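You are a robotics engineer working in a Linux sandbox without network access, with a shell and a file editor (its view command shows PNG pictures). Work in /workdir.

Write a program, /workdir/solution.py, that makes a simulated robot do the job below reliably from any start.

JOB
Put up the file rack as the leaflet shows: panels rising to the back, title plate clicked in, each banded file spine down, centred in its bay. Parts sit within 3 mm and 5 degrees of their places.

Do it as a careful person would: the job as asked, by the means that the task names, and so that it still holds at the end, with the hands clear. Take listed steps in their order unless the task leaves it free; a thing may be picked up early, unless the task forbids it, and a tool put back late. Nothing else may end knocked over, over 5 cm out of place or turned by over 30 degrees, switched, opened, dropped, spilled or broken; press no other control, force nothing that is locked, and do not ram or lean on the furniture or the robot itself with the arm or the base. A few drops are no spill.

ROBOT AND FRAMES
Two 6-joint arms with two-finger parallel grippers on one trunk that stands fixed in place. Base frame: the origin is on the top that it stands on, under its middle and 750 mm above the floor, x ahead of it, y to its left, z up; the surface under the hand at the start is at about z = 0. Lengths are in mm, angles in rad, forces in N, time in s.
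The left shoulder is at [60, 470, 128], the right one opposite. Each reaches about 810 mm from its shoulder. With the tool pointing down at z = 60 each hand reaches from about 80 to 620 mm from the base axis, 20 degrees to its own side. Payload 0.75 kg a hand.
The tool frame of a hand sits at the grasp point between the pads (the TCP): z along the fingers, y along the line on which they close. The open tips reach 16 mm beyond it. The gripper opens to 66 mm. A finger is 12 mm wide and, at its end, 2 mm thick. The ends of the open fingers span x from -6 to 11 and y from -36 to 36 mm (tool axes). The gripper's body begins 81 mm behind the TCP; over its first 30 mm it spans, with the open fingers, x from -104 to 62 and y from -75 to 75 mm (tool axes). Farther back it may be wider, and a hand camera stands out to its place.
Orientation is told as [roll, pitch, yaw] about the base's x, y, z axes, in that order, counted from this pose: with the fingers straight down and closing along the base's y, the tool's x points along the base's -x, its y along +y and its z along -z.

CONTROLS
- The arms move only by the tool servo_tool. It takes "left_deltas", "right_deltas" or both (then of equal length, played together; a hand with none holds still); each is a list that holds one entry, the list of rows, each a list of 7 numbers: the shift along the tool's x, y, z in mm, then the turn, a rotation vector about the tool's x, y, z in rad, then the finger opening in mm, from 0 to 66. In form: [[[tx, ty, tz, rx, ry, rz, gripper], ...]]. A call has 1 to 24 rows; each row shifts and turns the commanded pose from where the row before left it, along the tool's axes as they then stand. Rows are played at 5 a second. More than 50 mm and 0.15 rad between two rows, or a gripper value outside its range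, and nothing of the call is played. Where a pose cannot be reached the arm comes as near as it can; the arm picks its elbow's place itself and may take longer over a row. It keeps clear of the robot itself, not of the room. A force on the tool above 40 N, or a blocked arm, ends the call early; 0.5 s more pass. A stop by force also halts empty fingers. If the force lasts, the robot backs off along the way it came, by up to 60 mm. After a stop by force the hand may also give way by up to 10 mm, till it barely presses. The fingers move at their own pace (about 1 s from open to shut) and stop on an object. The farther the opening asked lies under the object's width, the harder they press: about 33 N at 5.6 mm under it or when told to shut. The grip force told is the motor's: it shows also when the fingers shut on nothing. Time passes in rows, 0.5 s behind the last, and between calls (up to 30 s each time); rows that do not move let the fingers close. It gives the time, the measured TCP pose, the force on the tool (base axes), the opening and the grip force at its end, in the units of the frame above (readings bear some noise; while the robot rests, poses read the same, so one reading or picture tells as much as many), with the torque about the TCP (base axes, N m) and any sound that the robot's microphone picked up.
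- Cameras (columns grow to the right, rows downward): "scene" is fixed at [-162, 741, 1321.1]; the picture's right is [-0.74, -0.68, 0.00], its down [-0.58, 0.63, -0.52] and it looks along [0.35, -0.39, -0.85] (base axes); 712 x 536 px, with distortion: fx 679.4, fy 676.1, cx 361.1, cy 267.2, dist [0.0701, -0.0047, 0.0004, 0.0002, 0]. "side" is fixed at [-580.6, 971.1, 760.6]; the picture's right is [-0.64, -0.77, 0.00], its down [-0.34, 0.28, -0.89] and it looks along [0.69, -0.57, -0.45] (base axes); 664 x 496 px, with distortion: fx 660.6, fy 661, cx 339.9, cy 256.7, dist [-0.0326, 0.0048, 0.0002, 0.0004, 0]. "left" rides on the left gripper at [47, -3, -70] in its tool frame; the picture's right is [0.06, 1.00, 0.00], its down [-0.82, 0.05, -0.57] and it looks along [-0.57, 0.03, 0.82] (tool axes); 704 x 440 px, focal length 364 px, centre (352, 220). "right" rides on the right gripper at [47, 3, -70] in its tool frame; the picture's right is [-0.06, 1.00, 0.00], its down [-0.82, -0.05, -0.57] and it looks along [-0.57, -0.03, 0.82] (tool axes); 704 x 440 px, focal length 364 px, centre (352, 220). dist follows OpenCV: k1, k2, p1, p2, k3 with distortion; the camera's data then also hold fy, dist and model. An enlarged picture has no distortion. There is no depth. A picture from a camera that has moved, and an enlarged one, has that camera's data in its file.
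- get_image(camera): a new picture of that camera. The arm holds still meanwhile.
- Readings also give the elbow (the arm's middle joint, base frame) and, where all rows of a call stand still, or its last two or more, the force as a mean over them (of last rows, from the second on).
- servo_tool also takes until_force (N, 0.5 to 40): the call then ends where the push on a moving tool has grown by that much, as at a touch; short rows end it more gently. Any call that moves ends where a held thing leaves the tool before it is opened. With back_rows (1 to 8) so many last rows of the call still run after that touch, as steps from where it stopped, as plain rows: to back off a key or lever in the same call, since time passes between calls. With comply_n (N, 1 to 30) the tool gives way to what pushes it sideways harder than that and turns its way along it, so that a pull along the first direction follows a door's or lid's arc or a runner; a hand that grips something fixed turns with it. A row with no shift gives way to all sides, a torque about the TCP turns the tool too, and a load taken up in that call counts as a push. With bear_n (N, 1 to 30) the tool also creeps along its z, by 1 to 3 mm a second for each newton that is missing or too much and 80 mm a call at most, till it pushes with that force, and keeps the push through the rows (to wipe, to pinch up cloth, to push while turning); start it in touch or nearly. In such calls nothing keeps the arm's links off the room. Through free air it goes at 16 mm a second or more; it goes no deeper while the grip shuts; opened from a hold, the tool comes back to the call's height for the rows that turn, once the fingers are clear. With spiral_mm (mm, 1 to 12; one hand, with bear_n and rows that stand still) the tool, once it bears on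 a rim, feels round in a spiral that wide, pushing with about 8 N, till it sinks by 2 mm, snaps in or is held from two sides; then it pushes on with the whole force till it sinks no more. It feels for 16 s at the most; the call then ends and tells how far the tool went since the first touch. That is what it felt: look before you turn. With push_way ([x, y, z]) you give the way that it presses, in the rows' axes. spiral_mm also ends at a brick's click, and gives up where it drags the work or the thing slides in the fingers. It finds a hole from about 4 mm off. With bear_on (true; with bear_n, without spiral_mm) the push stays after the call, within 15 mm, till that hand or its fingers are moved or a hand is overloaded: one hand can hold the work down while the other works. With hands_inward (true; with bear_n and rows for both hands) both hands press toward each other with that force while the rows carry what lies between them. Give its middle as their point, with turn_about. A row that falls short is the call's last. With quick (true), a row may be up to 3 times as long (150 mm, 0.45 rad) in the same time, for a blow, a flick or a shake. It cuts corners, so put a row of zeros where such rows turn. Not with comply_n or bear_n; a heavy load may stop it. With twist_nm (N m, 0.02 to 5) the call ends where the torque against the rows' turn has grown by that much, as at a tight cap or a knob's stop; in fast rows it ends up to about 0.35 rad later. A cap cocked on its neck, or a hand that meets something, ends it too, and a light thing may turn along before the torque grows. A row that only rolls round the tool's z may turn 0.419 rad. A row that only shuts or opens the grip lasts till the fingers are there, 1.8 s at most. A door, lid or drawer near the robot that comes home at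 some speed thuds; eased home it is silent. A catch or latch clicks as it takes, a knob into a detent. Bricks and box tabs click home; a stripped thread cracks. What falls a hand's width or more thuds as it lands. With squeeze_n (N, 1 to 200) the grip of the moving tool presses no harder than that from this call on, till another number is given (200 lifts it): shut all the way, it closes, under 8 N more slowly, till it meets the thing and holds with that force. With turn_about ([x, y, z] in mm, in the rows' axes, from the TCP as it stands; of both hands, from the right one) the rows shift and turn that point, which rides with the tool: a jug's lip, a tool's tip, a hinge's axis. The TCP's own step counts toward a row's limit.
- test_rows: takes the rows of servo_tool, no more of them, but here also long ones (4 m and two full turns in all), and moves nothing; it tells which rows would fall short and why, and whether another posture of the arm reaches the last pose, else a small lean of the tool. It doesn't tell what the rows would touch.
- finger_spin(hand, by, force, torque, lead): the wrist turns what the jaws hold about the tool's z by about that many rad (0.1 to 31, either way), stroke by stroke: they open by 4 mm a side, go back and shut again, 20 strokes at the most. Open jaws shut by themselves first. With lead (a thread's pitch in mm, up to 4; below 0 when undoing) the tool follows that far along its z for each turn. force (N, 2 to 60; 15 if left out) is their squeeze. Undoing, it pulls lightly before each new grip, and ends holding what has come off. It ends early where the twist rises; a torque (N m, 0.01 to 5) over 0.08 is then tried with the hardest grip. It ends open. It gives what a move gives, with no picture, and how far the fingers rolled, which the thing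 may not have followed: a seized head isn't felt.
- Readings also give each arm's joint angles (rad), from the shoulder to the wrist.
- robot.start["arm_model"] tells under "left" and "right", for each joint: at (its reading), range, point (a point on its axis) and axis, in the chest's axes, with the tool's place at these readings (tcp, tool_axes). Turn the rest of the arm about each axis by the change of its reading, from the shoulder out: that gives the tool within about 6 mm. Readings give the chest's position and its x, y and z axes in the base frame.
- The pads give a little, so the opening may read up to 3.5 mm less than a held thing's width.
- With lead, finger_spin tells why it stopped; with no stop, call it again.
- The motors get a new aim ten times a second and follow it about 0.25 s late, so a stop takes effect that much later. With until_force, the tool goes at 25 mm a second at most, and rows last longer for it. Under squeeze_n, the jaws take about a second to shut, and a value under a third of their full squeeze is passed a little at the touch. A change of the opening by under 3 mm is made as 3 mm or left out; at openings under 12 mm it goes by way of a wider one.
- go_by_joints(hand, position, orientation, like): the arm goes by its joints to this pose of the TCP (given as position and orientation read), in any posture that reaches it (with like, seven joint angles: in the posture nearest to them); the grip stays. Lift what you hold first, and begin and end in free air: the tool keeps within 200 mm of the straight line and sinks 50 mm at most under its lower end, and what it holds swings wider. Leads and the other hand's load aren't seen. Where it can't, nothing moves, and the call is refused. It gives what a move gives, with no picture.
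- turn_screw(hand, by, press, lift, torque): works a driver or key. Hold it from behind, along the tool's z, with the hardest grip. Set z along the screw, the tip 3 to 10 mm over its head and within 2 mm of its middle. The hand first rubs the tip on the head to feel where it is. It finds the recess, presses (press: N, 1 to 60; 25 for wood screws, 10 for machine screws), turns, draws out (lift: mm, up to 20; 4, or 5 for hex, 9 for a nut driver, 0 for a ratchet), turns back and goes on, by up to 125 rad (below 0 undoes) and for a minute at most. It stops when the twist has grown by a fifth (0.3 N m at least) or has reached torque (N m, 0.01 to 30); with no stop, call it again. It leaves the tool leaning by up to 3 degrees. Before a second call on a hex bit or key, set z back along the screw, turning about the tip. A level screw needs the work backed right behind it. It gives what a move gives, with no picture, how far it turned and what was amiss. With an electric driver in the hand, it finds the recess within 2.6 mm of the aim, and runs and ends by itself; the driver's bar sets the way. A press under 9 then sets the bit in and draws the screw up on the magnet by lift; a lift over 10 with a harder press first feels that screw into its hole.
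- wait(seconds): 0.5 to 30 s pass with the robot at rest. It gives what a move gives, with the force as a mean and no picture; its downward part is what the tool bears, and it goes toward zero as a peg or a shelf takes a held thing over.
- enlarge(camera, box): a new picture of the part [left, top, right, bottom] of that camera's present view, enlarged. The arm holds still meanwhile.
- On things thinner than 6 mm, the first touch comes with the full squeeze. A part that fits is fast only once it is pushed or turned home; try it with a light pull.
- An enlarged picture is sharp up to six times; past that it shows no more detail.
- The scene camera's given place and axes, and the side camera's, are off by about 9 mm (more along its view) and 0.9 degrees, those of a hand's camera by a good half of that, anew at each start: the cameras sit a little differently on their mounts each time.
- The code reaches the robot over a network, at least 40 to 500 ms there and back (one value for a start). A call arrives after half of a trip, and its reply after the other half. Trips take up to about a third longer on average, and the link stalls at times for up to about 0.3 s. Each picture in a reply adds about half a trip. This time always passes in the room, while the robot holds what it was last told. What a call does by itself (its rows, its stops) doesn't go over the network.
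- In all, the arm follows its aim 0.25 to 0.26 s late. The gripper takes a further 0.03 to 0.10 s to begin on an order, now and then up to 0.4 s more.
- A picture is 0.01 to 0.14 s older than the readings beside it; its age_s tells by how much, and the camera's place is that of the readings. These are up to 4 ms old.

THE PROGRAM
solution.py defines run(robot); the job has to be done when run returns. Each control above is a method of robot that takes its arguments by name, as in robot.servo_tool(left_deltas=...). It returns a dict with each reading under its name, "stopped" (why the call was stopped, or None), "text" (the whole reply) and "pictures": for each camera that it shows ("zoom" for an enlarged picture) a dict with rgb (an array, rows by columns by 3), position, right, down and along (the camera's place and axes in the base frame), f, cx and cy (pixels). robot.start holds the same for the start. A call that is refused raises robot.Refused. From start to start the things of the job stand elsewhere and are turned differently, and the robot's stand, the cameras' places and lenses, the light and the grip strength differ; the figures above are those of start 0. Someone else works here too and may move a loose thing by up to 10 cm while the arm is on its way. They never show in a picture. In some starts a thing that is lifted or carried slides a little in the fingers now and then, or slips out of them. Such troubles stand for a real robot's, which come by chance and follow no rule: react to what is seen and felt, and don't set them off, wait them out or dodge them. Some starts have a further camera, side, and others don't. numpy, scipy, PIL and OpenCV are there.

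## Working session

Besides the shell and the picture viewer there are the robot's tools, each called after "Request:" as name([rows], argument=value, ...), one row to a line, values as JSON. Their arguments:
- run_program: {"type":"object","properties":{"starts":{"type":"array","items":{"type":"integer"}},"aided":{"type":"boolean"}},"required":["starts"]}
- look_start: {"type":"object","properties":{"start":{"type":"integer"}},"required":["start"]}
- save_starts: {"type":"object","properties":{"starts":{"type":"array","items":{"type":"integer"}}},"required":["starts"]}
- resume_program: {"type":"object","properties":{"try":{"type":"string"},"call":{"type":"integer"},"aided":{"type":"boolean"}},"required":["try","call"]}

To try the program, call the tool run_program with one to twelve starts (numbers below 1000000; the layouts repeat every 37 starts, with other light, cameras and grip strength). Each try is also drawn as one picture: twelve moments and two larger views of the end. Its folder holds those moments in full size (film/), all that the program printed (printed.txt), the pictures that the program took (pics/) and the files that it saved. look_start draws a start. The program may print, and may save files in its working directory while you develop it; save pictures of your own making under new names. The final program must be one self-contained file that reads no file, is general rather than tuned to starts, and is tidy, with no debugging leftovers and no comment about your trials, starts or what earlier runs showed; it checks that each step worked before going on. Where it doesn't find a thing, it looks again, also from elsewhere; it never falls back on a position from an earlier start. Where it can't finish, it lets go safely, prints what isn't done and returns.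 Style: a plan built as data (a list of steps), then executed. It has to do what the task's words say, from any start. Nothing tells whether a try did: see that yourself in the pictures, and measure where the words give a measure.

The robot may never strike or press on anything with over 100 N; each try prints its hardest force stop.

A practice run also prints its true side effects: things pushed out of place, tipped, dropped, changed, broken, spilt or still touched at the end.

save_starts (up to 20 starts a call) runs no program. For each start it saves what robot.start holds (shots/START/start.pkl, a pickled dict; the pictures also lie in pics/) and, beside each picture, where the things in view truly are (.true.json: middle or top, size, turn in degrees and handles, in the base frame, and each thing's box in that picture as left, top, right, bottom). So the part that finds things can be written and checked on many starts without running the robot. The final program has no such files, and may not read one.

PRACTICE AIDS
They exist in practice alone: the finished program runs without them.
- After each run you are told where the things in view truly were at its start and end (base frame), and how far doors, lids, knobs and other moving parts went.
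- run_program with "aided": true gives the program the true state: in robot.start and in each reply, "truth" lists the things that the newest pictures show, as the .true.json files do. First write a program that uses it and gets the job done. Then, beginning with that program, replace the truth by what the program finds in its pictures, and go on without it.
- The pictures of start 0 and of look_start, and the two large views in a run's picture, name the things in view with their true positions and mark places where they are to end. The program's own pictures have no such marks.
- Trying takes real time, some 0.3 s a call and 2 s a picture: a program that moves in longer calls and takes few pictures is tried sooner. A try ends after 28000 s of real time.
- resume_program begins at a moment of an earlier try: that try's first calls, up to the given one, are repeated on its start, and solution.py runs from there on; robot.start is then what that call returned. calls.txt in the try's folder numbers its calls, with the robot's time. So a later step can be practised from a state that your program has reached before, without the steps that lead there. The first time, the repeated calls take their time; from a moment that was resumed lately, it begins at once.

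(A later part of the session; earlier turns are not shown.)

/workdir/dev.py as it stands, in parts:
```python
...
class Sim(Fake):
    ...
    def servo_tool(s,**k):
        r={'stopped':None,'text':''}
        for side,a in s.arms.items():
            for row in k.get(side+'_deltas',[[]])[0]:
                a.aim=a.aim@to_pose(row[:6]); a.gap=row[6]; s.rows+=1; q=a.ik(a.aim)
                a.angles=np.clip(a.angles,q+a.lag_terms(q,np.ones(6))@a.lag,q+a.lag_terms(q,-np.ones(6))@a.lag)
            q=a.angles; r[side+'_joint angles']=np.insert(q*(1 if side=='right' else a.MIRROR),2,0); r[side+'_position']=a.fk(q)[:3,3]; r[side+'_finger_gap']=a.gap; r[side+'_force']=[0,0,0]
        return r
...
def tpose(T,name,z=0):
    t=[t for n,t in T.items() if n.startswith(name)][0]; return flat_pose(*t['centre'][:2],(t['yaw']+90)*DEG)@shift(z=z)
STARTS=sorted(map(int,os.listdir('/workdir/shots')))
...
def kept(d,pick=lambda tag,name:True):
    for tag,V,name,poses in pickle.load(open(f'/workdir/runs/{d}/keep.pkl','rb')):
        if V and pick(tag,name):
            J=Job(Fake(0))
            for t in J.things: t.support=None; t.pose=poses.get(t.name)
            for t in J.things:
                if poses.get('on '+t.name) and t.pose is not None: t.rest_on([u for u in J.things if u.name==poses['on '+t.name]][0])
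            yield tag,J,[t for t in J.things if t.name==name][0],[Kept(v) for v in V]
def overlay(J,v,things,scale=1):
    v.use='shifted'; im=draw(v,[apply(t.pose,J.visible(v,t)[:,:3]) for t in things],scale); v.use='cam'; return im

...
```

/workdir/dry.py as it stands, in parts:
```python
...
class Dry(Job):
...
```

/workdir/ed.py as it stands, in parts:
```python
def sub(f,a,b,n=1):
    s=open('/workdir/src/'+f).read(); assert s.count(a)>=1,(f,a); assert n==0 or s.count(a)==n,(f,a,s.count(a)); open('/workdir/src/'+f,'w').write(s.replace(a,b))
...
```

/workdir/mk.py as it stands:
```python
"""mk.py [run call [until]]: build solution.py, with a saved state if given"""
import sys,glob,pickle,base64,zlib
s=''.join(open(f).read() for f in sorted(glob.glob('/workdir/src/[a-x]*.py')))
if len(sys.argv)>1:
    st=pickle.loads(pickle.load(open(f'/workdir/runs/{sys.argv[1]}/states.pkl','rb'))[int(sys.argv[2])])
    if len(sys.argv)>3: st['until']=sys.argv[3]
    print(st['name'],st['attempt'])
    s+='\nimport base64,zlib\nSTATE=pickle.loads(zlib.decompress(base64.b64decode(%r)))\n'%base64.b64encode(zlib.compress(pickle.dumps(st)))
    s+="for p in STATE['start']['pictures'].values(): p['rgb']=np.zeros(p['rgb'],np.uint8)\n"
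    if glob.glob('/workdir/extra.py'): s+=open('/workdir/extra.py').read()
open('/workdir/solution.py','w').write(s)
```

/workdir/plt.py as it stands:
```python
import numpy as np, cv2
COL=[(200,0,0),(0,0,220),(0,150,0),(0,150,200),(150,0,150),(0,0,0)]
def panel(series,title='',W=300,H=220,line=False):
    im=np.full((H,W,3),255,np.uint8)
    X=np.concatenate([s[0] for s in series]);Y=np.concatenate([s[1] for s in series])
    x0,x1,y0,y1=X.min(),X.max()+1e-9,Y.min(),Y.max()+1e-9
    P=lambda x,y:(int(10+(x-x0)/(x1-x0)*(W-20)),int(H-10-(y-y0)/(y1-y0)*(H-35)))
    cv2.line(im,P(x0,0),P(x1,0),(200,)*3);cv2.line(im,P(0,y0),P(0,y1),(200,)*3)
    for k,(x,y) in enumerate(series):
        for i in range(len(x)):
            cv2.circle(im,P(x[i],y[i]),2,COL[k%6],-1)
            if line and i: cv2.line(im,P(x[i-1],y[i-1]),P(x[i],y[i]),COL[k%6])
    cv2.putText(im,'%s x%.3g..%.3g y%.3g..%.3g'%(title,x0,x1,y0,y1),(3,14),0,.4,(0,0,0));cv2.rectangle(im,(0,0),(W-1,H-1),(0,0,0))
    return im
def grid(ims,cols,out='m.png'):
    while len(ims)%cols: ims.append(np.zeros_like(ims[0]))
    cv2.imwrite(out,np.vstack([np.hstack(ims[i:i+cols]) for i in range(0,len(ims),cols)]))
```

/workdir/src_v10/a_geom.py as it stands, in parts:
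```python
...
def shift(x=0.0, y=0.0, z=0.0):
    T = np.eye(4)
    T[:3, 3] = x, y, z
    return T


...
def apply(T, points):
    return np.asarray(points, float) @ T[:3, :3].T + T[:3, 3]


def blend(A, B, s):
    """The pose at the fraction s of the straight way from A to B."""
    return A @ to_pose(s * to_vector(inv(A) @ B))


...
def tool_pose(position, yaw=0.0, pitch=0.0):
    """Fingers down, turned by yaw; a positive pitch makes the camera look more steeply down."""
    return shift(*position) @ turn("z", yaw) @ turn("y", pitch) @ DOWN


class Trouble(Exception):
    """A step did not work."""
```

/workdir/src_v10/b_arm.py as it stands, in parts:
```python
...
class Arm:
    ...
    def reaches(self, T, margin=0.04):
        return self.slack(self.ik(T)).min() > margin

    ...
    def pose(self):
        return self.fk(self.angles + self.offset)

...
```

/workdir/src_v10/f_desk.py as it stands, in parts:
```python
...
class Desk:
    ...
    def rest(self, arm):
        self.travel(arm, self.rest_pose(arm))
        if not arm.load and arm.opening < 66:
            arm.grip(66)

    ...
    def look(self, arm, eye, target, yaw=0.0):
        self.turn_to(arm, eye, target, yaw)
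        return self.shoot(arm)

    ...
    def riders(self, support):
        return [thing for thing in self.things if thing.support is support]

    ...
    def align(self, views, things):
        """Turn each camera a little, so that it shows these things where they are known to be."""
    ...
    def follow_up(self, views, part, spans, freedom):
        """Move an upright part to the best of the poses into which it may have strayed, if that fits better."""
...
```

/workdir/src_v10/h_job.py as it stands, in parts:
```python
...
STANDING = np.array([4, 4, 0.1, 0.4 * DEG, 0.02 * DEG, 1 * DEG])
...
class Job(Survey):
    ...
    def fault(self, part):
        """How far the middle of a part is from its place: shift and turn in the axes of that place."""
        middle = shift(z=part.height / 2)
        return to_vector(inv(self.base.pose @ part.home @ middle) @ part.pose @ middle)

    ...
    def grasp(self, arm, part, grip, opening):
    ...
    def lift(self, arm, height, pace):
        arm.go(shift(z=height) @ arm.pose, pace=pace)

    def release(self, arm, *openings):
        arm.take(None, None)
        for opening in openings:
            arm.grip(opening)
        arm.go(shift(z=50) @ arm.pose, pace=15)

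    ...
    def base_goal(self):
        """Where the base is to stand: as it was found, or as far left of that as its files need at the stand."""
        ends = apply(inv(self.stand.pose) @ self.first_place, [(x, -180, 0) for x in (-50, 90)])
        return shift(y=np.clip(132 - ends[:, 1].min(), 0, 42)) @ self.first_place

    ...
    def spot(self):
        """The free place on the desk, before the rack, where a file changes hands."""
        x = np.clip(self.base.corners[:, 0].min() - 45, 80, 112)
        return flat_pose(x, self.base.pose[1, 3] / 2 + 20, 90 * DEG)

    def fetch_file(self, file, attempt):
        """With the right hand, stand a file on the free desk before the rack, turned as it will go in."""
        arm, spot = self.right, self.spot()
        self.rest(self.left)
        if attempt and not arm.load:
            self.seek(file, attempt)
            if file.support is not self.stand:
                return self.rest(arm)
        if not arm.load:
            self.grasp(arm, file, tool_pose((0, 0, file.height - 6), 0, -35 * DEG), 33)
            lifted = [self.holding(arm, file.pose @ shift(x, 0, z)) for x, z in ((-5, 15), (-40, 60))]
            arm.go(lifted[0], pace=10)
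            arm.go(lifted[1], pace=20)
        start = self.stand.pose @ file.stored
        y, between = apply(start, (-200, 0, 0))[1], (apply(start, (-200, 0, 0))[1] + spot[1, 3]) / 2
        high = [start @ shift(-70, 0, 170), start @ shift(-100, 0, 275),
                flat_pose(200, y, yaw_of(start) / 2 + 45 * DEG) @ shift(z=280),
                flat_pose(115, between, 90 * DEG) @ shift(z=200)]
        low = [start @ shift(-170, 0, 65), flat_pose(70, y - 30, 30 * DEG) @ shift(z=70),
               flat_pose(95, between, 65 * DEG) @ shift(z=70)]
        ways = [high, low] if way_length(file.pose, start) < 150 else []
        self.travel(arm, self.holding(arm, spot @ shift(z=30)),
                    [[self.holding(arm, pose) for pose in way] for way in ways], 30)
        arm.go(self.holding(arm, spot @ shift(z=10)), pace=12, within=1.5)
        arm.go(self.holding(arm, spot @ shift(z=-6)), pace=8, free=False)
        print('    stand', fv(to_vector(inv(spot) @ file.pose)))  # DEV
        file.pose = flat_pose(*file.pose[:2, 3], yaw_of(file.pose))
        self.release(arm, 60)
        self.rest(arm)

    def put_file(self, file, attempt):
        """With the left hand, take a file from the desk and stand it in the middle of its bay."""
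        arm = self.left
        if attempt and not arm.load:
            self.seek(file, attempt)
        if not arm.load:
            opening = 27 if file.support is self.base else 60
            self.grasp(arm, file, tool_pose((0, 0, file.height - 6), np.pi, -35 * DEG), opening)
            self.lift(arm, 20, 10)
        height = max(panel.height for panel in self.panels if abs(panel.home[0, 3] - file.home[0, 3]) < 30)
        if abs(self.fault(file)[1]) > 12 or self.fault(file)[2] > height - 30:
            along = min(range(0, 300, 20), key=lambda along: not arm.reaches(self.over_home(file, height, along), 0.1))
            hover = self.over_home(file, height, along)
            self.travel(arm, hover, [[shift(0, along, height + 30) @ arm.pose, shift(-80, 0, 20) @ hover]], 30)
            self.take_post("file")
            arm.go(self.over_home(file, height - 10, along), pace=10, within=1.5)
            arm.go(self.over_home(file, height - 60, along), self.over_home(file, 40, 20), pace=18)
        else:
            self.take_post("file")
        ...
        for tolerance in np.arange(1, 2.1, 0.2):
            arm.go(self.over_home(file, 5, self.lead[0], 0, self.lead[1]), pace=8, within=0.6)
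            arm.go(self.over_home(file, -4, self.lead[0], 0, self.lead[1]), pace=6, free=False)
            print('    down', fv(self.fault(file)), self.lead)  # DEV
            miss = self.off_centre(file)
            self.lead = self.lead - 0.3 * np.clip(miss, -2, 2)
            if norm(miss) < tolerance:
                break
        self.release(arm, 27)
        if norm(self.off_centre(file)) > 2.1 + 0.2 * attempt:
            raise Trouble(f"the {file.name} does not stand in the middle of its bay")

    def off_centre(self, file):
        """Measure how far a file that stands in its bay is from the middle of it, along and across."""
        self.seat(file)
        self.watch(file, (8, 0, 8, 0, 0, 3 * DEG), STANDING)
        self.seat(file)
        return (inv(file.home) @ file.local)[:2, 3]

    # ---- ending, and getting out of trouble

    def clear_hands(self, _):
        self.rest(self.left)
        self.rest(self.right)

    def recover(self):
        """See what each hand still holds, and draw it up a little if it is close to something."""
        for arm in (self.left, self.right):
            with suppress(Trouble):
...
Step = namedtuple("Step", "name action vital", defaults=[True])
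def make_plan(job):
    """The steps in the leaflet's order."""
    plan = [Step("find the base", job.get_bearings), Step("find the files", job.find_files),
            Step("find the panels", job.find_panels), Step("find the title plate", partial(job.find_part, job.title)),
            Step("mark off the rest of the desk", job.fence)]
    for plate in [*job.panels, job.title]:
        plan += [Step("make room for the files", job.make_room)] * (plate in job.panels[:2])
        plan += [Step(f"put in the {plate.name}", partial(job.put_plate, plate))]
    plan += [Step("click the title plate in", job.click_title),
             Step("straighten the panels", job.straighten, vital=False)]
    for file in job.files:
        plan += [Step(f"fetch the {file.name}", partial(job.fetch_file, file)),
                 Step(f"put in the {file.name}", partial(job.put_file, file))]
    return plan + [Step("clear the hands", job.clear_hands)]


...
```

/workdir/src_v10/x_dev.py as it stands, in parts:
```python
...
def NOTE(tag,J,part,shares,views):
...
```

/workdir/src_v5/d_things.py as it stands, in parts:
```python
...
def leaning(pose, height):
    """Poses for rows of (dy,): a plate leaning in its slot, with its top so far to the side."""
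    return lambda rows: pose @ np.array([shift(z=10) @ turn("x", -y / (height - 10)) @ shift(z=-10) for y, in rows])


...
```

```bash
cd /workdir && cat > solution.py <<'E'
import numpy as np
def run(robot):
    def yel():
        p=robot.get_image(camera='scene')
        return [(t['centre'][0],t['tilt']) for t in p['truth'] if t['name'].startswith('yellow')][0]
    def op(g,n=2): return robot.servo_tool(left_deltas=[[[0,0,0,0,0,0,g]]*n])
    def up(d,g): return [-d*0.574,0,-d*0.819,0,0,0,g]
    r=op(21)
    for z in (264,261,258,255,252,249,246):
        for k in range(5):
            d=z-r['left_position'][2]
            if abs(d)<0.6: break
            r=robot.servo_tool(left_deltas=[[up(d/3,21)]*3])
        s=''
        for g in range(21,52,3):
            r=op(g,4); x,t=yel(); s+=' %d:%.1f,%.1f>%d'%(g,r['left_position'][0],r['left_position'][2],x-398)
            if x>=400: break
        print(z,s)
        for g in range(g-3,20,-6): op(g,1)
        r=op(21)
E
```

```text
(no output)
```

Request:
resume_program(try="036_start240", call=461, aided=true)

```text
start 240: the program ran to its end; ended at 1033 s after 137 calls; force stops 0; side effects: none; picture: runs/045_start240/film.png
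truly, at the start (base frame, mm): slotted rack base middle [320.0, 10.0, 14.0], turned -90.0 degrees; lowest rack panel middle [345.0, 286.0, 50.0], turned -90.0 degrees; low rack panel middle [345.0, 418.0, 60.0], turned -90.0 degrees; medium rack panel middle [345.0, 242.0, 70.0], turned -90.0 degrees; tall rack panel middle [345.0, 374.0, 80.0], turned -90.0 degrees; tallest rack panel middle [345.0, 336.0, 90.0], turned -90.0 degrees; blue banded file middle [338.0, -299.0, 126.0], turned -90.0 degrees; orange banded file middle [338.0, -191.0, 126.0], turned -90.0 degrees; purple banded file middle [338.0, -353.0, 126.0], turned -90.0 degrees; yellow banded file middle [338.0, -245.0, 126.0], turned -90.0 degrees; title plate middle [220.0, 330.0, 25.0], turned -90.0 degrees; panel holder middle [315.0, 330.0, 10.0], turned -90.0 degrees; file rack leaflet middle [554.0, 280.0, 133.0], turned -90.0 degrees; folder stand middle [338.0, -272.0, 25.0], turned -90.0 degrees; document envelope middle [694.0, -34.0, 186.0], turned -88.0 degrees; document envelope middle [718.0, -33.0, 181.0], turned -88.0 degrees
truly, at the end (base frame, mm): slotted rack base middle [318.0, 39.0, 14.0], turned -91.0 degrees; lowest rack panel middle [258.0, 39.0, 53.0], turned 179.0 degrees; low rack panel middle [298.0, 39.0, 63.0], turned 179.0 degrees; medium rack panel middle [338.0, 38.0, 73.0], turned 179.0 degrees; tallest rack panel middle [418.0, 37.0, 93.0], turned 179.0 degrees; blue banded file middle [338.0, -299.0, 126.0], turned -90.0 degrees; orange banded file middle [338.0, -191.0, 126.0], turned -90.0 degrees; purple banded file middle [356.0, 38.0, 146.0], turned -1.0 degrees; yellow banded file middle [399.0, 38.0, 146.0], turned -1.0 degrees; title plate middle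 [214.0, 40.0, 33.0], turned -91.0 degrees; file rack leaflet middle [554.0, 280.0, 133.0], turned -90.0 degrees; document envelope middle [694.0, -34.0, 186.0], turned -88.0 degrees; panel holder middle [315.0, 330.0, 10.0], turned -90.0 degrees; document envelope middle [718.0, -33.0, 181.0], turned -88.0 degrees; folder stand middle [338.0, -272.0, 25.0], turned -90.0 degrees; magazine file middle [734.0, -32.0, 193.0], turned -88.0 degrees
264  21:355.4,266.7>0 24:355.6,266.7>0 27:355.7,266.8>0 30:355.7,267.0>0 33:355.2,267.4>0 36:355.2,267.4>0 39:355.2,267.5>0 42:355.1,267.6>0 45:355.0,267.7>0 48:355.1,267.9>1 51:354.8,268.1>1
261  21:354.4,259.7>0 24:354.6,260.2>0 27:353.9,260.2>0 30:354.0,260.7>0 33:354.1,261.1>0 36:353.8,261.3>0 39:353.5,262.5>0 42:353.5,263.0>0 45:353.7,263.4>1 48:353.7,263.7>2
258  21:354.6,258.0>0 24:354.9,257.8>0 27:354.3,257.6>0 30:355.4,257.2>0 33:354.3,256.7>1 36:354.4,257.1>1 39:354.5,257.0>2
255  21:355.1,254.7>0 24:355.0,254.5>0 27:354.8,254.4>0 30:354.6,253.3>1 33:354.8,253.3>2
252  21:354.8,248.3>0 24:354.6,248.1>1 27:354.6,247.9>2
249  21:353.2,249.2>0 24:353.3,249.7>0 27:353.3,250.0>1 30:353.3,250.4>1 33:353.3,250.5>2
246  21:355.3,246.1>1 24:355.4,245.5>2
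```

```bash
cd /workdir && for f in runs/03[16]_*/dev.txt runs/030_*/dev.txt runs/02[6-9]_*/dev.txt; do [ -f $f ] && grep -A1 "post base" $f | grep -E "watch (yellow|purple|orange|blue)" | sed 's/.*fault//' | tr -d '[]' | awk '{printf "%.0f/%.0f/%.0f ", $1-20,$3-40,$5}' ; echo; done | grep -v '^$'; grep -h -E "slip|left the|leaves" runs/03[16]_*/dev.txt | cut -c1-200 | head -20
```

```text
3/1/-0 3/3/-0 6/3/0 
-2/-1/0 -1/-2/0 -3/0/0 -3/0/0 
-8/-0/0 -4/-8/0 1/-2/0 -7/0/0 
-3/4/0 6/-0/0 -21/-39/-0 -21/-23/-1 1/0/0 -2/2/-0 
-3/-6/-0 -5/-2/-0 4/-4/-0 -2/-2/-0 
-5/1/0 -6/-1/0 -6/-3/0 -9/1/0 
-5/6/0 -2/3/0 0/2/0 -3/1/0 
-1/1/0 2/0/0 -6/1/0 -4/1/0 
1/4/0 -0/2/0 -0/2/-0 -2/2/-0 
-6/-1/-0 -4/0/-0 2/-3/0 
0/4/0 -3/3/-0 -1/-2/0 0/-1/0 
-0/1/0 -4/2/0 2/-4/0 -50/-39/-0 -44/-40/0 
-6/1/0 -3/-21/-0 -6/2/0 -11/1/0 
-3/0/-0 2/-18/0 -4/1/0 -2/1/0 
-53/-40/-0 -47/-41/-0 -46/-40/0 
-1/-1/-0 -7/-5/-0 -5/-1/-0 -10/-2/-0 
-3/4/0 -2/2/-0 -4/2/1 -5/1/0 
-1/-7/-0 -2/-5/-0 2/-4/-0 
2/2/0 -0/3/0 -22/-39/-0 
-6/3/0 3/-20/1 -2/4/0 -6/2/0 
1/3/-0 0/-1/-0 -5/2/0 5/-0/-0 
-4/2/-0 -5/-1/-0 -3/1/0 -19/-19/-1 
1/-3/0 1/-0/0 -1/1/0 -2/1/0 
-4/-3/-0 -9/4/0 -6/-1/-0 -9/-8/-1 
2/-5/-0 -2/-20/0 -21/-40/0 -19/-20/-1 -3/-1/-0 1/0/0 
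-7/-3/1 -3/39/-0 -9/-3/-0 -4/-2/-0 -5/-1/0 
-5/-3/-0 -1/2/1 -11/-1/0 -22/2/0 -17/-18/-0 -19/19/-1 -2/3/1 -20/1/0 -20/3/1 
-11/-9/-0 -14/5/-0 -5/-6/-0 -20/-39/-0 -18/-25/-0 
-5/1/-0 -1/3/0 -3/-0/-0 -3/1/-0 
-5/-2/0 -6/3/0 -8/-0/0 -21/-40/-0 -19/-23/-0 -3/-6/0 -17/-15/-0 -19/-40/-0 
1/-2/-0 -9/-1/0 -4/-1/-0 -1/1/0 -21/2/-0 
-4/-0/0 -13/-2/-0 -21/16/0 3/0/0 1/-2/1 2/2/1 
-3/-1/-0 -7/1/0 -4/-1/-0 -5/1/-0 
-6/-3/0 -5/1/0 -19/-21/-1 -9/1/0 
-6/-5/-0 -9/-2/-0 -21/-39/0 -20/-17/-0 -2/-11/-1 -5/-2/-0 
1/2/0 -1/2/0 -1/3/-0 -4/2/0 
-8/1/0 -5/2/0 -5/1/0 -8/2/0 
-3/1/0 -4/-5/0 -20/-40/-0 -18/-24/-1 -1/3/0 -9/2/0 
   #485 ['head pan, tilt: [-0.063, 0.894]', 'stopped in row 6 (left hand): the held thing left the tool; the commanded pose is now the measured one']
Could not put in the orange file: the left arm was stopped: stopped in row 6 (left hand): the held thing left the tool; the commanded pose is now the measured one.
   #569 ['head pan, tilt: [-0.063, 0.894]', 'stopped in row 8 (right hand): the held thing left the tool; the commanded pose is now the measured one']
Could not fetch the blue file: the right arm was stopped: stopped in row 8 (right hand): the held thing left the tool; the commanded pose is now the measured one.
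   #322 ['heard: thud', 'stopped in row 15 (right hand): the held thing left the tool; the commanded pose is now the measured one']
Could not fetch the yellow file: the right arm was stopped: stopped in row 15 (right hand): the held thing left the tool; the commanded pose is now the measured one.
   #78 ['stopped in row 6 (left hand): the held thing left the tool; the commanded pose is now the measured one']
Could not put in the 170 mm panel: the left arm was stopped: stopped in row 6 (left hand): the held thing left the tool; the commanded pose is now the measured one.
   #379 ['stopped in row 5 (left hand): the held thing left the tool; the commanded pose is now the measured one']
Could not put in the purple file: the left arm was stopped: stopped in row 5 (left hand): the held thing left the tool; the commanded pose is now the measured one.
```

```bash
cd /workdir && cat dry.py dryall.sh ed.py rep.py; ls shots | tr '\n' ' '
```

```text
from dev import *
import dev,sys,io,contextlib
dev.NOTE=lambda *a:0
SLIDE=float(os.environ.get('SLIDE',0)); MOVE=eval(os.environ.get('MOVE','None')); WHEN='put in the 170 mm panel'
class Dry(Job):
    def __init__(s,n,seed=0):
        rb=Sim(n); Job.__init__(s,rb); s.T=T=truth(n); r=np.random.default_rng(n+1000*seed)
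        for a in (s.left,s.right): a.offset=r.normal(size=6)*np.array([.7,.25,.3,2,1,2.5])*DEG
        s.log=[]; s.slid=[]; s.move=MOVE
    def shoot(s,*a): return None
    def locate(s,*a): return 1
    def follow_up(s,*a): return 1
    def align(s,*a): return 1
    def colour(s,V,f): return f.colour
    def measure(s,V,F,*a,**k): return dict.fromkeys(F,1)
    def watch(s,part,*a):
        s.views_of(part)
        if part is s.left.load and part.kind=='panel' and SLIDE and part not in s.slid:
            s.slid.append(part); a=s.left; g=inv(a.in_hand)[:3,3]; a.in_hand=a.in_hand@shift(*g)@shift(z=-10)@turn('y',SLIDE*DEG)@shift(*-g)
            part.pose=a.pose@a.in_hand; return 20
        return 0
    def take_post(s,k):
        if s.now==WHEN and s.move is not None: s.base.pose=shift(*s.move)@s.base.pose; s.move=None
        Job.take_post(s,k)
    def plate_grip(s,p):
        g=Job.plate_grip(s,p)
        if p.height==170: s.grip=(int(g[0,3]),round(np.degrees(np.arcsin(g[0,2]))))
        return g
    def visible(s,*a): return []
    def spot_base(s,a): s.look(s.left,(210,240,390),(320,200,0)); return tpose(s.T,'slotted')
    def get_bearings(s,a):
        s.rest(s.right); near=s.spot_base(0)
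        for arm in (s.left,s.right):
            for eye,yaw in STANDS[arm.side][:6]: s.look(arm,apply(near,eye),apply(near,(0,0,28)),yaw*DEG)
            s.rest(arm)
        s.base.pose=s.first_place=near
    def find_files(s,a):
        P=[tpose(s.T,f.name.split()[0],8) for f in s.files]
        s.stand.pose=m=blend(P[0],P[3],.5)@shift(z=-8)
        for f,p in zip(s.files,P): f.pose=p; f.stored=f.local
        for y in (110,-110): s.look(s.right,apply(m,(-330,y,390)),apply(m,(-130,0,170)),yaw_of(m))
    def find_panels(s,a):
        s.holder.pose=tpose(s.T,'low ')@shift(-30,-88)
        for p,n in zip(s.panels,('tallest','tall ','medium','low ','lowest')): p.pose=tpose(s.T,n,5); p.stored=p.local
        s.look(s.left,apply(s.holder.pose,(-125,120,390)),apply(s.holder.pose,(5,60,95)))
    def plan(s,arm,poses,*fr):
        t=time.process_time(); p=Job.plan(s,arm,poses,*fr); t=time.process_time()-t
        if p is None or t>8: s.log.append('%s:%s%s%d'%(s.now,arm.side[0],'x' if p is None else '+',t))
        return p
def grip(arm,opening,**k):
    arm.opening=opening; arm.send([arm.aim]*2)
    if opening==0: arm.gap=arm.expect
Arm.grip=grip; Arm.expect=32
g0=Job.grasp
def grasp(s,arm,part,*a): arm.expect=part.thickness; g0(s,arm,part,*a); arm.expect=32
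Job.grasp=grasp
if __name__=='__main__':
  for n in (STARTS[int(sys.argv[2])::2] if sys.argv[1]=='half' else map(int,sys.argv[1:])):
    J=Dry(n); t=time.process_time(); res='ok'
    for J.now,step in make_plan(J):
        if os.environ.get('STOP','#') in J.now: break
        for k in range(3):
            try:
                with contextlib.redirect_stdout(io.StringIO()): step(k)
                break
            except Trouble as e: J.log.append(J.now+' '+str(e))
        else: res='FAIL'; break
    print(n,res,J.log,getattr(J,'grip',0),'cpu %d rows %d'%(time.process_time()-t,J.robot.rows),flush=True)
export OMP_NUM_THREADS=1 OPENBLAS_NUM_THREADS=1
python dry.py half 0 > o0.txt 2>&1 &
python dry.py half 1 > o1.txt 2>&1
wait; sort -n o0.txt o1.txt | grep -v 'ok \[\]' | cut -c1-260; cat o0.txt o1.txt | grep -c ' ok '
def sub(f,a,b,n=1):
    s=open('/workdir/src/'+f).read(); assert s.count(a)>=1,(f,a); assert n==0 or s.count(a)==n,(f,a,s.count(a)); open('/workdir/src/'+f,'w').write(s.replace(a,b))
def cut(f,a,b,new):
    s=open('/workdir/src/'+f).read(); i=s.index(a); j=s.index(b,i) if b else len(s); open('/workdir/src/'+f,'w').write(s[:i]+new+s[j:])
"""rep.py run-prefix: summary of dev logs"""
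import sys,glob,re,numpy as np
for f in sorted(glob.glob(f'/workdir/runs/{sys.argv[1]}*/dev.txt')):
    L=open(f).read().split('\n'); print('#####',f.split('/')[-2],L[-2][:60],[l for l in L if l.startswith('==')][-1].split()[-3:])
    step=''; leans=[]
    for i,l in enumerate(L):
        if l.startswith('=='): step=l[3:]
        m=re.search(r'sh (\S+)/(\S+) err \[([^\]]*)\]',l); odd=l.startswith(('Could','Trace','Not')) or (l.startswith('   #') and 'snap' not in l and not l.endswith("]']"))
        if m:
            e=np.array(m.group(3).split(),float); sp=float(m.group(2))
            odd=sp<.8 or (l.startswith('  watch') and (abs(e).max()>2.2 or float(m.group(1))<.8)) or abs(e).max()>9
        if l.startswith('    level'): odd=float(re.findall(r'\[([^\]]*)\]',l)[0].split()[2])>(13 if 'panel' in step else 5)
        if odd: print('  [%s]'%step[:28].replace('put in the ',''),l.strip()[:135])
        m=re.search(r'lean (\d{5})',l)
        if m and (not leans or leans[-1][1]!=m.group(1)): leans.append((step.replace('put in the ','')[:6],m.group(1)))
    print('  leans',leans,'downs',sum(l.startswith('    down') for l in L))
0 1 10 11 12 13 14 15 16 17 18 19 2 20 21 22 23 24 25 26 27 28 29 3 30 31 32 33 34 35 36 4 43 44 46 5 8 
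```

```bash
cd /workdir && sed -i 's/for J.now,step in make_plan(J):/for J.now,step,_ in make_plan(J):/' dry.py && cat > t25.py <<'E'
from dry import *
rows=[]
for n in STARTS:
    J=Dry(n); J.base.pose=J.first_place=tpose(J.T,'slotted')
    P=[tpose(J.T,f.name.split()[0],8) for f in J.files]; J.stand.pose=blend(P[0],P[3],.5)@shift(z=-8)
    J.base.pose=J.base_goal(); s='%2d %s'%(n,J.base.pose[:2,3].round())
    for f,h in zip(J.files,(170,150,130,110)):
        s+=' |'
        for p in (-35,-27,-20,-12):
            g=tool_pose((0,0,229),np.pi,p*DEG)
            ok=[a for a in range(0,300,20) if J.left.reaches(J.base.pose@f.home@shift(a,0,h)@g,0.1)]
            sp=J.left.reaches(J.spot()@shift(z=45)@g,.1) and J.left.reaches(J.spot()@shift(0,0,h+30)@g,.05)
            s+=' %3s%s'%(ok[0] if ok else '-',' ' if sp else '!')
    print(s)
E
python t25.py | awk '!s[$2$3]++'
```

```text
 0 [317. 220.] |   0    -    -    -  |   0    0    0    -  |   0    0    0    0  |   0    0    0    0 
 1 [320. 152.] |  20    -    -    -! |   0    0   40    -  |   0    0    0    0  |   0    0    0    0 
 2 [320. 234.] |   0    -    -    -  |   0    0    0    -  |   0    0    0    0  |   0    0    0    0 
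 3 [317. 197.] |   0    -    -    -! |   0    0    0    -  |   0    0    0    0  |   0    0    0    0 
 4 [320. 211.] |   0    -    -    -! |   0    0    0    -  |   0    0    0    0  |   0    0    0    0 
 5 [320. 210.] |   0    -    -    -  |   0    0    0    -  |   0    0    0    0  |   0    0    0    0 
 8 [314. 201.] |   0    -    -    -! |   0    0    0    -  |   0    0    0    0  |   0    0    0    0 
10 [321. 205.] |   0    -    -    -! |   0    0    0    -  |   0    0    0    0  |   0    0    0    0 
11 [320.  34.] | 140    -    -!   -! |  60  100  160    -! |   0   40   60  140! |   0    0   20   60 
12 [313. 154.] |  40    -    -    -! |   0    0   20    -  |   0    0    0    0  |   0    0    0    0 
15 [312. 139.] |  40    -    -    -! |   0    0   40    -  |   0    0    0   20  |   0    0    0    0 
16 [312. 177.] |   0   40    -    -! |   0    0    0  120  |   0    0    0    0  |   0    0    0    0 
17 [320.  10.] | 180    -    -!   -! |  80  120  200    -! |  20   60  100  180! |   0    0   40   80 
18 [320.  40.] | 140    -    -!   -! |  40  100  140    -! |   0   20   60  120  |   0    0    0   40 
19 [320. 181.] |   0    -    -    -! |   0    0    0    -  |   0    0    0    0  |   0    0    0    0 
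20 [320. 244.] |   0    -    -    -  |   0    0    0    -  |   0    0    0    0  |   0    0    0    0 
21 [319. 238.] |   0    -    -    -  |   0    0    0    -  |   0    0    0    0  |   0    0    0    0 
22 [320.  41.] | 140    -    -!   -! |  40  100  140    -! |   0   20   60  120  |   0    0    0   40 
23 [318. 202.] |   0    -    -    -  |   0    0    0    -  |   0    0    0    0  |   0    0    0    0 
24 [313. 102.] |  80    -    -    -! |   0   20   80    -! |   0    0    0   60  |   0    0    0    0 
25 [314. 202.] |   0   40    -    -! |   0    0    0    -  |   0    0    0    0  |   0    0    0    0 
26 [320.  39.] | 140    -    -!   -! |  40  100  140    -! |   0   20   60  120  |   0    0    0   40 
27 [314. 147.] |  20    -    -    -! |   0    0   40    -  |   0    0    0    0  |   0    0    0    0 
28 [318. 236.] |   0   20    -    -  |   0    0    0    -  |   0    0    0    0  |   0    0    0    0 
29 [314. 215.] |   0   20    -    -  |   0    0    0    -  |   0    0    0    0  |   0    0    0    0 
30 [320. 243.] |   0    -    -    -  |   0    0    0    -  |   0    0    0    0  |   0    0    0    0 
31 [320. 221.] |   0    -    -    -  |   0    0    0    -  |   0    0    0    0  |   0    0    0    0 
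32 [319. 223.] |   0    -    -    -  |   0    0    0    -  |   0    0    0    0  |   0    0    0    0 
33 [320. 110.] |  80    -    -    -! |   0   20  100    -! |   0    0    0   80  |   0    0    0    0 
35 [315. 209.] |   0    -    -    -  |   0    0    0    -  |   0    0    0    0  |   0    0    0    0 
36 [311.  19.] | 160    -    -!   -! |  60  100  160    -! |   0   40   80  140! |   0    0   20   60 
43 [320.  52.] | 120    -    -!   -! |  40   80  160    -! |   0   20   40  140  |   0    0    0   40 
```

```bash
cd /workdir && sed -n '84,130p' runs/036_start244/dev.txt | cut -c1-170; sed -n '121,160p' runs/036_start241/dev.txt | cut -c1-170; cat dev.py
```

```text
== fetch the yellow file 0 304 577.3 75
  hover [0.95 0.72] yellow sh 0.00/0.95 err [ 1.2 -1.1 -1.4] t0
    stand [ 4.43  0.9  -1.51] [-0.03 -0.71  0.43]
== put in the yellow file 0 323 633.5 83
  hover [0.65 0.98] yellow sh 0.00/0.65 err [69.2 -0.5 13.6] t31
Could not put in the yellow file: the yellow file is not where it was.
== put in the yellow file 1 328 641.7 83
  desk yellow sh 0.00/0.61 err [ 165.6 -131.8   13.5] t31
  post base sh 0.91/0.91 err [-4.2  2.8]
  watch yellow sh 0.94/0.52 err [339.9 -37.8  41.1] t31 fault [-32.56   7.97  -0.43] [ 0.17 -0.31 -3.28]
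  found yellow sh 0.00/0.61 err [ 317.1 -303.7   21. ] t31
  found yellow sh 0.00/0.62 err [ 320.5 -305.1   20.3] t31
Could not put in the yellow file: the yellow file is not to be found.
== put in the yellow file 2 356 698.5 94
  desk yellow sh 0.00/0.51 err [ 160.4 -130.6   13.5] t31
  post base sh 0.91/0.91 err [-4.1  2.8]
  watch yellow sh 0.88/0.57 err [355.8 -32.9  40.9] t31 fault [-27.48  -7.9   -0.56] [ 0.48 -0.2  -1.37]
  found yellow sh 0.00/0.59 err [ 324.5 -291.3   21.4] t31
  found yellow sh 0.00/0.60 err [ 320.5 -289.1   21.9] t31
Could not put in the yellow file: the yellow file is not to be found.
== put in the yellow file 3 384 752.6 104
  desk yellow sh 0.00/0.64 err [146.7 -80.   13.5] t31
  post base sh 0.92/0.92 err [-4.1  2.6]
  watch yellow sh 0.87/0.59 err [356.5 -31.2  41.3] t31 fault [-25.75  -8.66  -0.22] [0.2  0.27 2.1 ]
  found yellow sh 0.00/0.50 err [ 422.4 -292.6   21.7] t31
  found yellow sh 0.00/0.56 err [ 315.1 -302.1   21.1] t31
Could not put in the yellow file: the yellow file is not to be found.
Not done: put in the yellow file; fetch the purple file; put in the purple file; fetch the orange file; put in the orange file; fetch the blue file; put in the blue file;
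== fetch the blue file 0 545 1103.5 176
  hover [0.84] blue f sh 0.00/0.84 err [-3.7 -1.   1.6] t0
    stand [ 4.18 -0.56  0.91] [-0.1  -0.97  0.2 ]
== put in the blue file 0 568 1165.8 181
  hover [0.62] blue f sh 0.00/0.62 err [47.5  3.1 44.2] t55
Could not put in the blue file: the blue file is not where it was.
== put in the blue file 1 573 1174.1 182
  desk blue f sh 0.00/0.53 err [164.2 128.3  44.5] t56
  post base sh 0.49/0.49 err [-5.6  1. ]
  POST base sh 0.93/0.93 err [-4.3  1.4]
  watch blue f sh 0.94/0.78 err [210.8  44.6  72. ] t56 fault [-24.33  -9.76  -0.49] [-0.19 -0.   -3.84]
  hover [0.49] blue f sh 0.00/0.49 err [215.8  44.3  72.3] t56 lean 00000
Could not put in the blue file: the blue file is not where it was.
== put in the blue file 2 592 1212.5 190
  post base sh 0.86/0.86 err [-3.   1.2]
  watch blue f sh 0.96/0.75 err [207.5  39.1  73.1] t56 fault [-29.84  -6.37   0.59] [-0.48 -0.08 -3.39]
  hover [0.73] blue f sh 0.00/0.73 err [195.1  39.8  73.3] t56 lean 00000
Could not put in the blue file: the blue file is not between the fingers.
== put in the blue file 3 613 1251.5 197
  post base sh 0.87/0.87 err [-3.7  1.4]
  watch blue f sh 0.94/0.78 err [210.7  45.6  72.1] t56 fault [-24.16  -9.55  -0.36] [-0.21  0.18 -3.89]
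  hover [0.87] blue f sh 0.00/0.87 err [198.8  46.4  72.3] t56 lean 00000
Could not put in the blue file: the blue file is not between the fingers.
Not done: put in the blue file; clear the hands
import glob,pickle,json,os
src=''.join(open(f).read() for f in sorted(glob.glob('/workdir/src/[a-x]*.py')))
exec(compile(src,'src','exec'))
class Fake:
    Refused=RuntimeError
    def __init__(s,n): s.start=pickle.load(open(f'/workdir/shots/{n}/start.pkl','rb'))
import time
def dataset(d):
    st,V,tr=pickle.load(open(f'/workdir/runs/{d}/views.pkl','rb'))
    rb=Fake(0); rb.start=st; A={s:Arm(rb,s) for s in ('left','right')}; out=[]
    for tag,side,gap,p in V:
        A[side].gap=gap; v=View(p,A[side]); v.tag=tag; out.append(v)
    return A,out,tr
def draw(v,items,scale=1,mask=False):
    im=np.ascontiguousarray(v.rgb.astype(np.uint8)[...,::-1])
    if mask: im[v.free==0]//=2
    im=cv2.resize(im,None,fx=scale,fy=scale,interpolation=cv2.INTER_CUBIC)
    for k,P in enumerate(items):
        for u in (v.project(apply(inv(v.pose),P))+.5)*scale-.5:
            if abs(u).max()<5000: cv2.circle(im,(int(u[0]*16),int(u[1]*16)),12,[(0,255,0),(255,0,255),(255,255,0),(0,0,255),(0,255,255)][k%5],-1,cv2.LINE_AA,4)
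    return im
from plt import grid
def calibrated(d):
    A,V,tr=dataset(d); f=f'/workdir/runs/{d}/cal.pkl'; base=make_base()
    if not os.path.exists(f):
        for a in A.values(): calibrate_mount(a,[v for v in V if v.arm is a])
        c=tr['slotted rack base']['centre']; Z=[]
        for v in V:
            if v.tag in('base','find'):
                sh,P,e=sight_base(v,base,flat_pose(c[0]+10,c[1]-20,0),72); print(round(sh,2),end=' ')
                if sh>.75: Z.append((v,P,e))
        B,sh=calibrate_joints(Z); print(sh,B[:2,3]-c[:2])
        pickle.dump((B,[(a.offset,a.mount) for a in A.values()]),open(f,'wb'))
    base.pose,Q=pickle.load(open(f,'rb'))
    for a,(o,m) in zip(A.values(),Q): a.offset,a.mount=o,m
    for v in V: v.free=v.beside_fingers()
    return A,V,tr,base
DS=['011_start20','011_start26','011_start32','011_start1','011_start23']
class Sim(Fake):
    """kinematic stand-in: follows rows exactly"""
    def __init__(s,n):
        Fake.__init__(s,n); s.arms={k:Arm(s,k) for k in ('left','right')}; s.rows=0
    def servo_tool(s,**k):
        r={'stopped':None,'text':''}
        for side,a in s.arms.items():
            for row in k.get(side+'_deltas',[[]])[0]:
                a.aim=a.aim@to_pose(row[:6]); a.gap=row[6]; s.rows+=1; q=a.ik(a.aim)
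                a.angles=np.clip(a.angles,q+a.lag_terms(q,np.ones(6))@a.lag,q+a.lag_terms(q,-np.ones(6))@a.lag)
            q=a.angles; r[side+'_joint angles']=np.insert(q*(1 if side=='right' else a.MIRROR),2,0); r[side+'_position']=a.fk(q)[:3,3]; r[side+'_finger_gap']=a.gap; r[side+'_force']=[0,0,0]
        return r
def truth(s):
    T={}
    for f in glob.glob(f'/workdir/shots/{s}/pics/*.true.json'):
        for t in json.load(open(f))['things']: T[t['name']]=t
    return T
def tpose(T,name,z=0):
    t=[t for n,t in T.items() if n.startswith(name)][0]; return flat_pose(*t['centre'][:2],(t['yaw']+90)*DEG)@shift(z=z)
STARTS=sorted(map(int,os.listdir('/workdir/shots')))
class Loose(View):
    def __init__(s,d): s.__dict__.update(d); s.images={'free':s.mask}
    pose=property(lambda s:s.__dict__.get('shifted',s.cam))
def keep(d): return [(k[0],[Loose(v) for v in k[1]],*k[2:]) for k in pickle.load(open(f'/workdir/runs/{d}/keep.pkl','rb'))]
class Kept(View):
    def __init__(s,d):
        s.__dict__.update(d); s.free=np.unpackbits(d['mask'])[:s.size.prod()].reshape(s.size[::-1]); s.maps={}
        s.others=[(T,Solid(P)) for T,P in d['others']]; s.angles=to_vector(s.cam); s.stand=tuple(s.angles.round(3)); s.use="cam"; s.error=np.eye(4)
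    pose=property(lambda s:getattr(s,s.use)@s.error)
def kept(d,pick=lambda tag,name:True):
    for tag,V,name,poses in pickle.load(open(f'/workdir/runs/{d}/keep.pkl','rb')):
        if V and pick(tag,name):
            J=Job(Fake(0))
            for t in J.things: t.support=None; t.pose=poses.get(t.name)
            for t in J.things:
                if poses.get('on '+t.name) and t.pose is not None: t.rest_on([u for u in J.things if u.name==poses['on '+t.name]][0])
            yield tag,J,[t for t in J.things if t.name==name][0],[Kept(v) for v in V]
def overlay(J,v,things,scale=1):
    v.use='shifted'; im=draw(v,[apply(t.pose,J.visible(v,t)[:,:3]) for t in things],scale); v.use='cam'; return im

from PIL import Image
def pics(run):
    out=[]
    for f in sorted(glob.glob(f'/workdir/runs/{run}/pics/*.png')):
        if '000_' in f: continue
        d=json.load(open(f[:-3]+'json')); d['rgb']=np.array(Image.open(f).convert('RGB')); d['side']='left' if 'left' in f[-12:] else 'right'; d['file']=f; out.append(d)
    return out
def replay(run):
    n=int(run.split('start')[1]); rb=Fake(n); rb.truth=truth(n); J=Job(rb); it=iter(pics(run))
    def look(arm,*a):
        d=next(it); assert d['side']==arm.side; return View(d,arm)
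    J.look=look; J.rest=lambda a:0
    return J
```

```bash
cd /workdir && python - <<'E'
from ed import *
sub('h_job.py','''        self.release(arm, 60)
        self.rest(arm)
''','''        self.release(arm, 23, 36)
        self.rest(arm)

    def hurdle(self, file):
        """The height of the taller panel beside a file's bay."""
        return max(panel.height for panel in self.panels if abs(panel.home[0, 3] - file.home[0, 3]) < 30)

    def file_grip(self, file):
        """The most upright grip with which the left arm gets a file over the panels: it keeps clear of the next."""
        grips = [tool_pose((0, 0, file.height - 6), np.pi, pitch * DEG) for pitch in (-20, -27, -35)]
        overs = [self.base.pose @ file.home @ shift(along, 0, self.hurdle(file) + 15) for along in (0, 80, 160)]
        return next((grip for grip in grips if any(self.left.reaches(over @ grip, 0.1) for over in overs)), grips[-1])
''')
sub('h_job.py','''            opening = 27 if file.support is self.base else 60
            self.grasp(arm, file, tool_pose((0, 0, file.height - 6), np.pi, -35 * DEG), opening)
            self.lift(arm, 20, 10)
        height = max(panel.height for panel in self.panels if abs(panel.home[0, 3] - file.home[0, 3]) < 30)
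''','''            self.grasp(arm, file, self.file_grip(file), 26 if file.support is self.base else 60)
            self.lift(arm, 20, 10)
''')
sub('h_job.py','''        """With the left hand, take a file from the desk and stand it in the middle of its bay."""
        arm = self.left
''','''        """With the left hand, take a file from the desk and stand it in the middle of its bay."""
        arm, height = self.left, self.hurdle(file)
''')
sub('h_job.py','self.release(arm, 27)','self.release(arm, 23)')
sub('h_job.py','''    # ---- ending, and getting out of trouble
''','''    def check_files(self, attempt):
        """See from their left ends that all the files still stand upright."""
        views = [self.look(self.left, apply(self.base.pose, (x, 330, 400 + 15 * attempt)),
                           apply(self.base.pose, (20, 130, 200)), -90 * DEG) for x in (-20, 60)]
        self.align(views, [self.base, *self.riders(self.base)])
        for file in self.files:
            self.follow_up(views, file, (0, 0, 0, 28, 0, 0), STANDING)
            NOTE('last %s' % fv(self.fault(file)), self, file, {}, views if file is self.files[0] else [])  # DEV
        if leaning := [file.name for file in self.files if abs(self.fault(file)[3]) > 3 * DEG]:
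            raise Trouble(f"the {leaning[0]} leans in its bay")

    # ---- ending, and getting out of trouble
''')
sub('h_job.py','''plan + [Step("clear the hands", job.clear_hands)]''','''plan + [Step("see the files upright", job.check_files, vital=False), Step("clear the hands", job.clear_hands)]''')
E
cat > extra.py <<'E'
STATE['name']='see the files upright'
E
python mk.py 036_start240 612 && rm extra.py
```

```text
clear the hands 0
```

Request:
resume_program(try="036_start240", call=612, aided=true)

```text
start 240: the program ran to its end; ended at 1272 s after 28 calls; force stops 0; side effects: none; picture: runs/046_start240/film.png
truly, at the start (base frame, mm): slotted rack base middle [320.0, 10.0, 14.0], turned -90.0 degrees; lowest rack panel middle [345.0, 286.0, 50.0], turned -90.0 degrees; low rack panel middle [345.0, 418.0, 60.0], turned -90.0 degrees; medium rack panel middle [345.0, 242.0, 70.0], turned -90.0 degrees; tall rack panel middle [345.0, 374.0, 80.0], turned -90.0 degrees; tallest rack panel middle [345.0, 336.0, 90.0], turned -90.0 degrees; blue banded file middle [338.0, -299.0, 126.0], turned -90.0 degrees; orange banded file middle [338.0, -191.0, 126.0], turned -90.0 degrees; purple banded file middle [338.0, -353.0, 126.0], turned -90.0 degrees; yellow banded file middle [338.0, -245.0, 126.0], turned -90.0 degrees; title plate middle [220.0, 330.0, 25.0], turned -90.0 degrees; panel holder middle [315.0, 330.0, 10.0], turned -90.0 degrees; file rack leaflet middle [554.0, 280.0, 133.0], turned -90.0 degrees; folder stand middle [338.0, -272.0, 25.0], turned -90.0 degrees; document envelope middle [694.0, -34.0, 186.0], turned -88.0 degrees; document envelope middle [718.0, -33.0, 181.0], turned -88.0 degrees
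truly, at the end (base frame, mm): slotted rack base middle [318.0, 39.0, 14.0], turned -91.0 degrees; lowest rack panel middle [258.0, 39.0, 53.0], turned 179.0 degrees; low rack panel middle [298.0, 39.0, 63.0], turned 179.0 degrees; medium rack panel middle [338.0, 38.0, 73.0], turned 179.0 degrees; tall rack panel middle [377.0, 38.0, 83.0], turned 179.0 degrees; tallest rack panel middle [421.0, 37.0, 93.0], turned 179.0 degrees; blue banded file middle [278.0, 39.0, 146.0], turned -1.0 degrees; orange banded file middle [317.0, 38.0, 146.0], turned -1.0 degrees; purple banded file middle [356.0, 38.0, 146.0], turned -1.0 degrees; yellow banded file middle [408.0, 38.0, 145.0], turned -1.0 degrees; title plate middle [214.0, 40.0, 33.0], turned -91.0 degrees; dusting cloth middle [333.0, -618.0, 83.0], its own corners [[461.0, -602.0, 75.0], [450.0, -587.0, 80.0], [452.0, -584.0, 86.0], [451.0, -610.0, 91.0]], 27% lying open; panel holder middle [315.0, 330.0, 10.0], turned -90.0 degrees; folder stand middle [338.0, -272.0, 25.0], turned -90.0 degrees; black-spined folder middle [416.0, -629.0, 54.0], turned -98.0 degrees; sky-blue folder middle [439.0, -629.0, 68.0], turned -98.0 degrees
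truly, parts that move: black-spined folder cover turns from 0 (shut) to 182 (open) degrees: -0 at the start, -0 to -0 on the way, -0 at the end; sky-blue folder cover turns from 0 (shut) to 182 (open) degrees: -0 at the start, -0 to -0 on the way, -0 at the end
Could not see the files upright: the yellow file leans in its bay.
Could not see the files upright: the yellow file leans in its bay.
Could not see the files upright: the yellow file leans in its bay.
Could not see the files upright: the yellow file leans in its bay.
Not done: see the files upright
```

```bash
cd /workdir && cut -c1-160 runs/046_start240/dev.txt; python - <<'E'
from dev import *
for tag,J,part,V in kept('046_start240'):
    ims=[cv2.rotate(overlay(J,v,J.files),cv2.ROTATE_180) for v in V]; break
cv2.imwrite('m.png',np.hstack(ims))
E
```

```text
== see the files upright 0 612 1216.4 1
  last [  0.34 -14.52   0.3 ] [ 6.24 -0.03  0.77] yellow err [4.5 0.6 0.8] t9 lean 30000
  last [-1.    0.62 -0.01] [0.1  0.   0.42] purple err [ 1.4 -0.3 -0.5] t0 lean 30000
  last [-0.15  0.3  -0.01] [-0.19  0.   -0.05] orange err [ 0.7  0.8 -0.5] t0 lean 30000
  last [-1.21 -0.91 -0.01] [-0.04  0.    0.34] blue f err [ 0.9 -0.9 -0.5] t0 lean 30000
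Could not see the files upright: the yellow file leans in its bay.
== see the files upright 1 618 1228.1 5
  last [ -0.14 -14.45   0.3 ] [ 6.71 -0.02  0.63] yellow err [4.4 0.1 0.8] t9 lean 30000
  last [-0.91  0.51  0.01] [0.08 0.   0.47] purple err [ 1.5 -0.2 -0.5] t0 lean 30000
  last [ 0.3  -0.12 -0.04] [-0.06  0.   -0.08] orange err [ 1.1  1.3 -0.5] t0 lean 30000
  last [-2.99 -0.31  0.04] [0.29 0.01 0.14] blue f err [ 0.3 -2.7 -0.5] t0 lean 30000
Could not see the files upright: the yellow file leans in its bay.
== see the files upright 2 624 1238.6 9
  last [ -0.64 -13.54   0.36] [7.75 0.01 0.33] yellow err [ 3.5 -0.4  0.9] t9 lean 30000
  last [-0.67 -0.05  0.  ] [0.07 0.01 0.58] purple err [ 2.   0.  -0.5] t0 lean 30000
  last [ 0.51 -0.24 -0.06] [-0.12  0.    0.01] orange err [ 1.2  1.5 -0.6] t0 lean 30000
  last [ 0.55 -1.96  0.  ] [-0.02  0.01  0.5 ] blue f err [ 2.   0.8 -0.5] t0 lean 30000
Could not see the files upright: the yellow file leans in its bay.
== see the files upright 3 630 1248.9 12
  last [ -2.1  -14.13   0.28] [8.19 0.01 0.3 ] yellow err [ 4.1 -1.8  0.8] t9 lean 30000
  last [-0.51  0.04  0.01] [0.05 0.01 0.59] purple err [ 2.   0.2 -0.5] t0 lean 30000
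  last [ 0.51 -0.34 -0.08] [-0.14  0.    0.09] orange err [ 1.3  1.5 -0.6] t0 lean 30000
  last [ 0.68 -2.13 -0.  ] [-0.05  0.01  0.57] blue f err [ 2.1  1.  -0.5] t0 lean 30000
Could not see the files upright: the yellow file leans in its bay.
== clear the hands 0 636 1259.7 16
Not done: see the files upright
```

View /workdir/m.png

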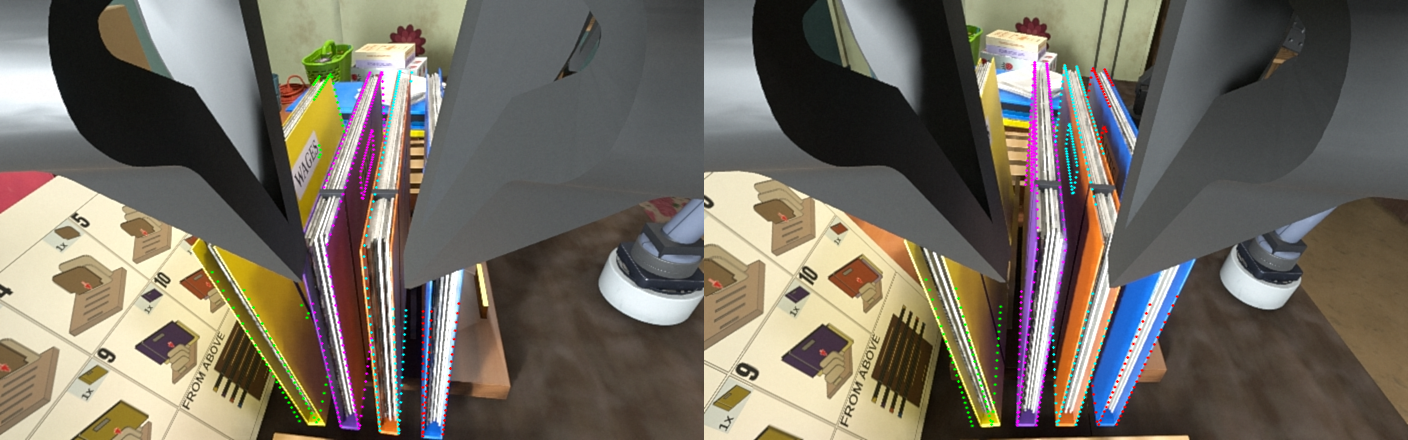

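```bash
cd /workdir && python - <<'E'
from ed import *
sub('h_job.py','''apply(self.base.pose, (20, 130, 200)), -90 * DEG) for x in (-20, 60)]''','''apply(self.base.pose, (x, 130, 205)), -90 * DEG) for x in (-20, 60)]''')
E
python mk.py; timeout 570 bash dryall.sh
```

```text
(no output)
```

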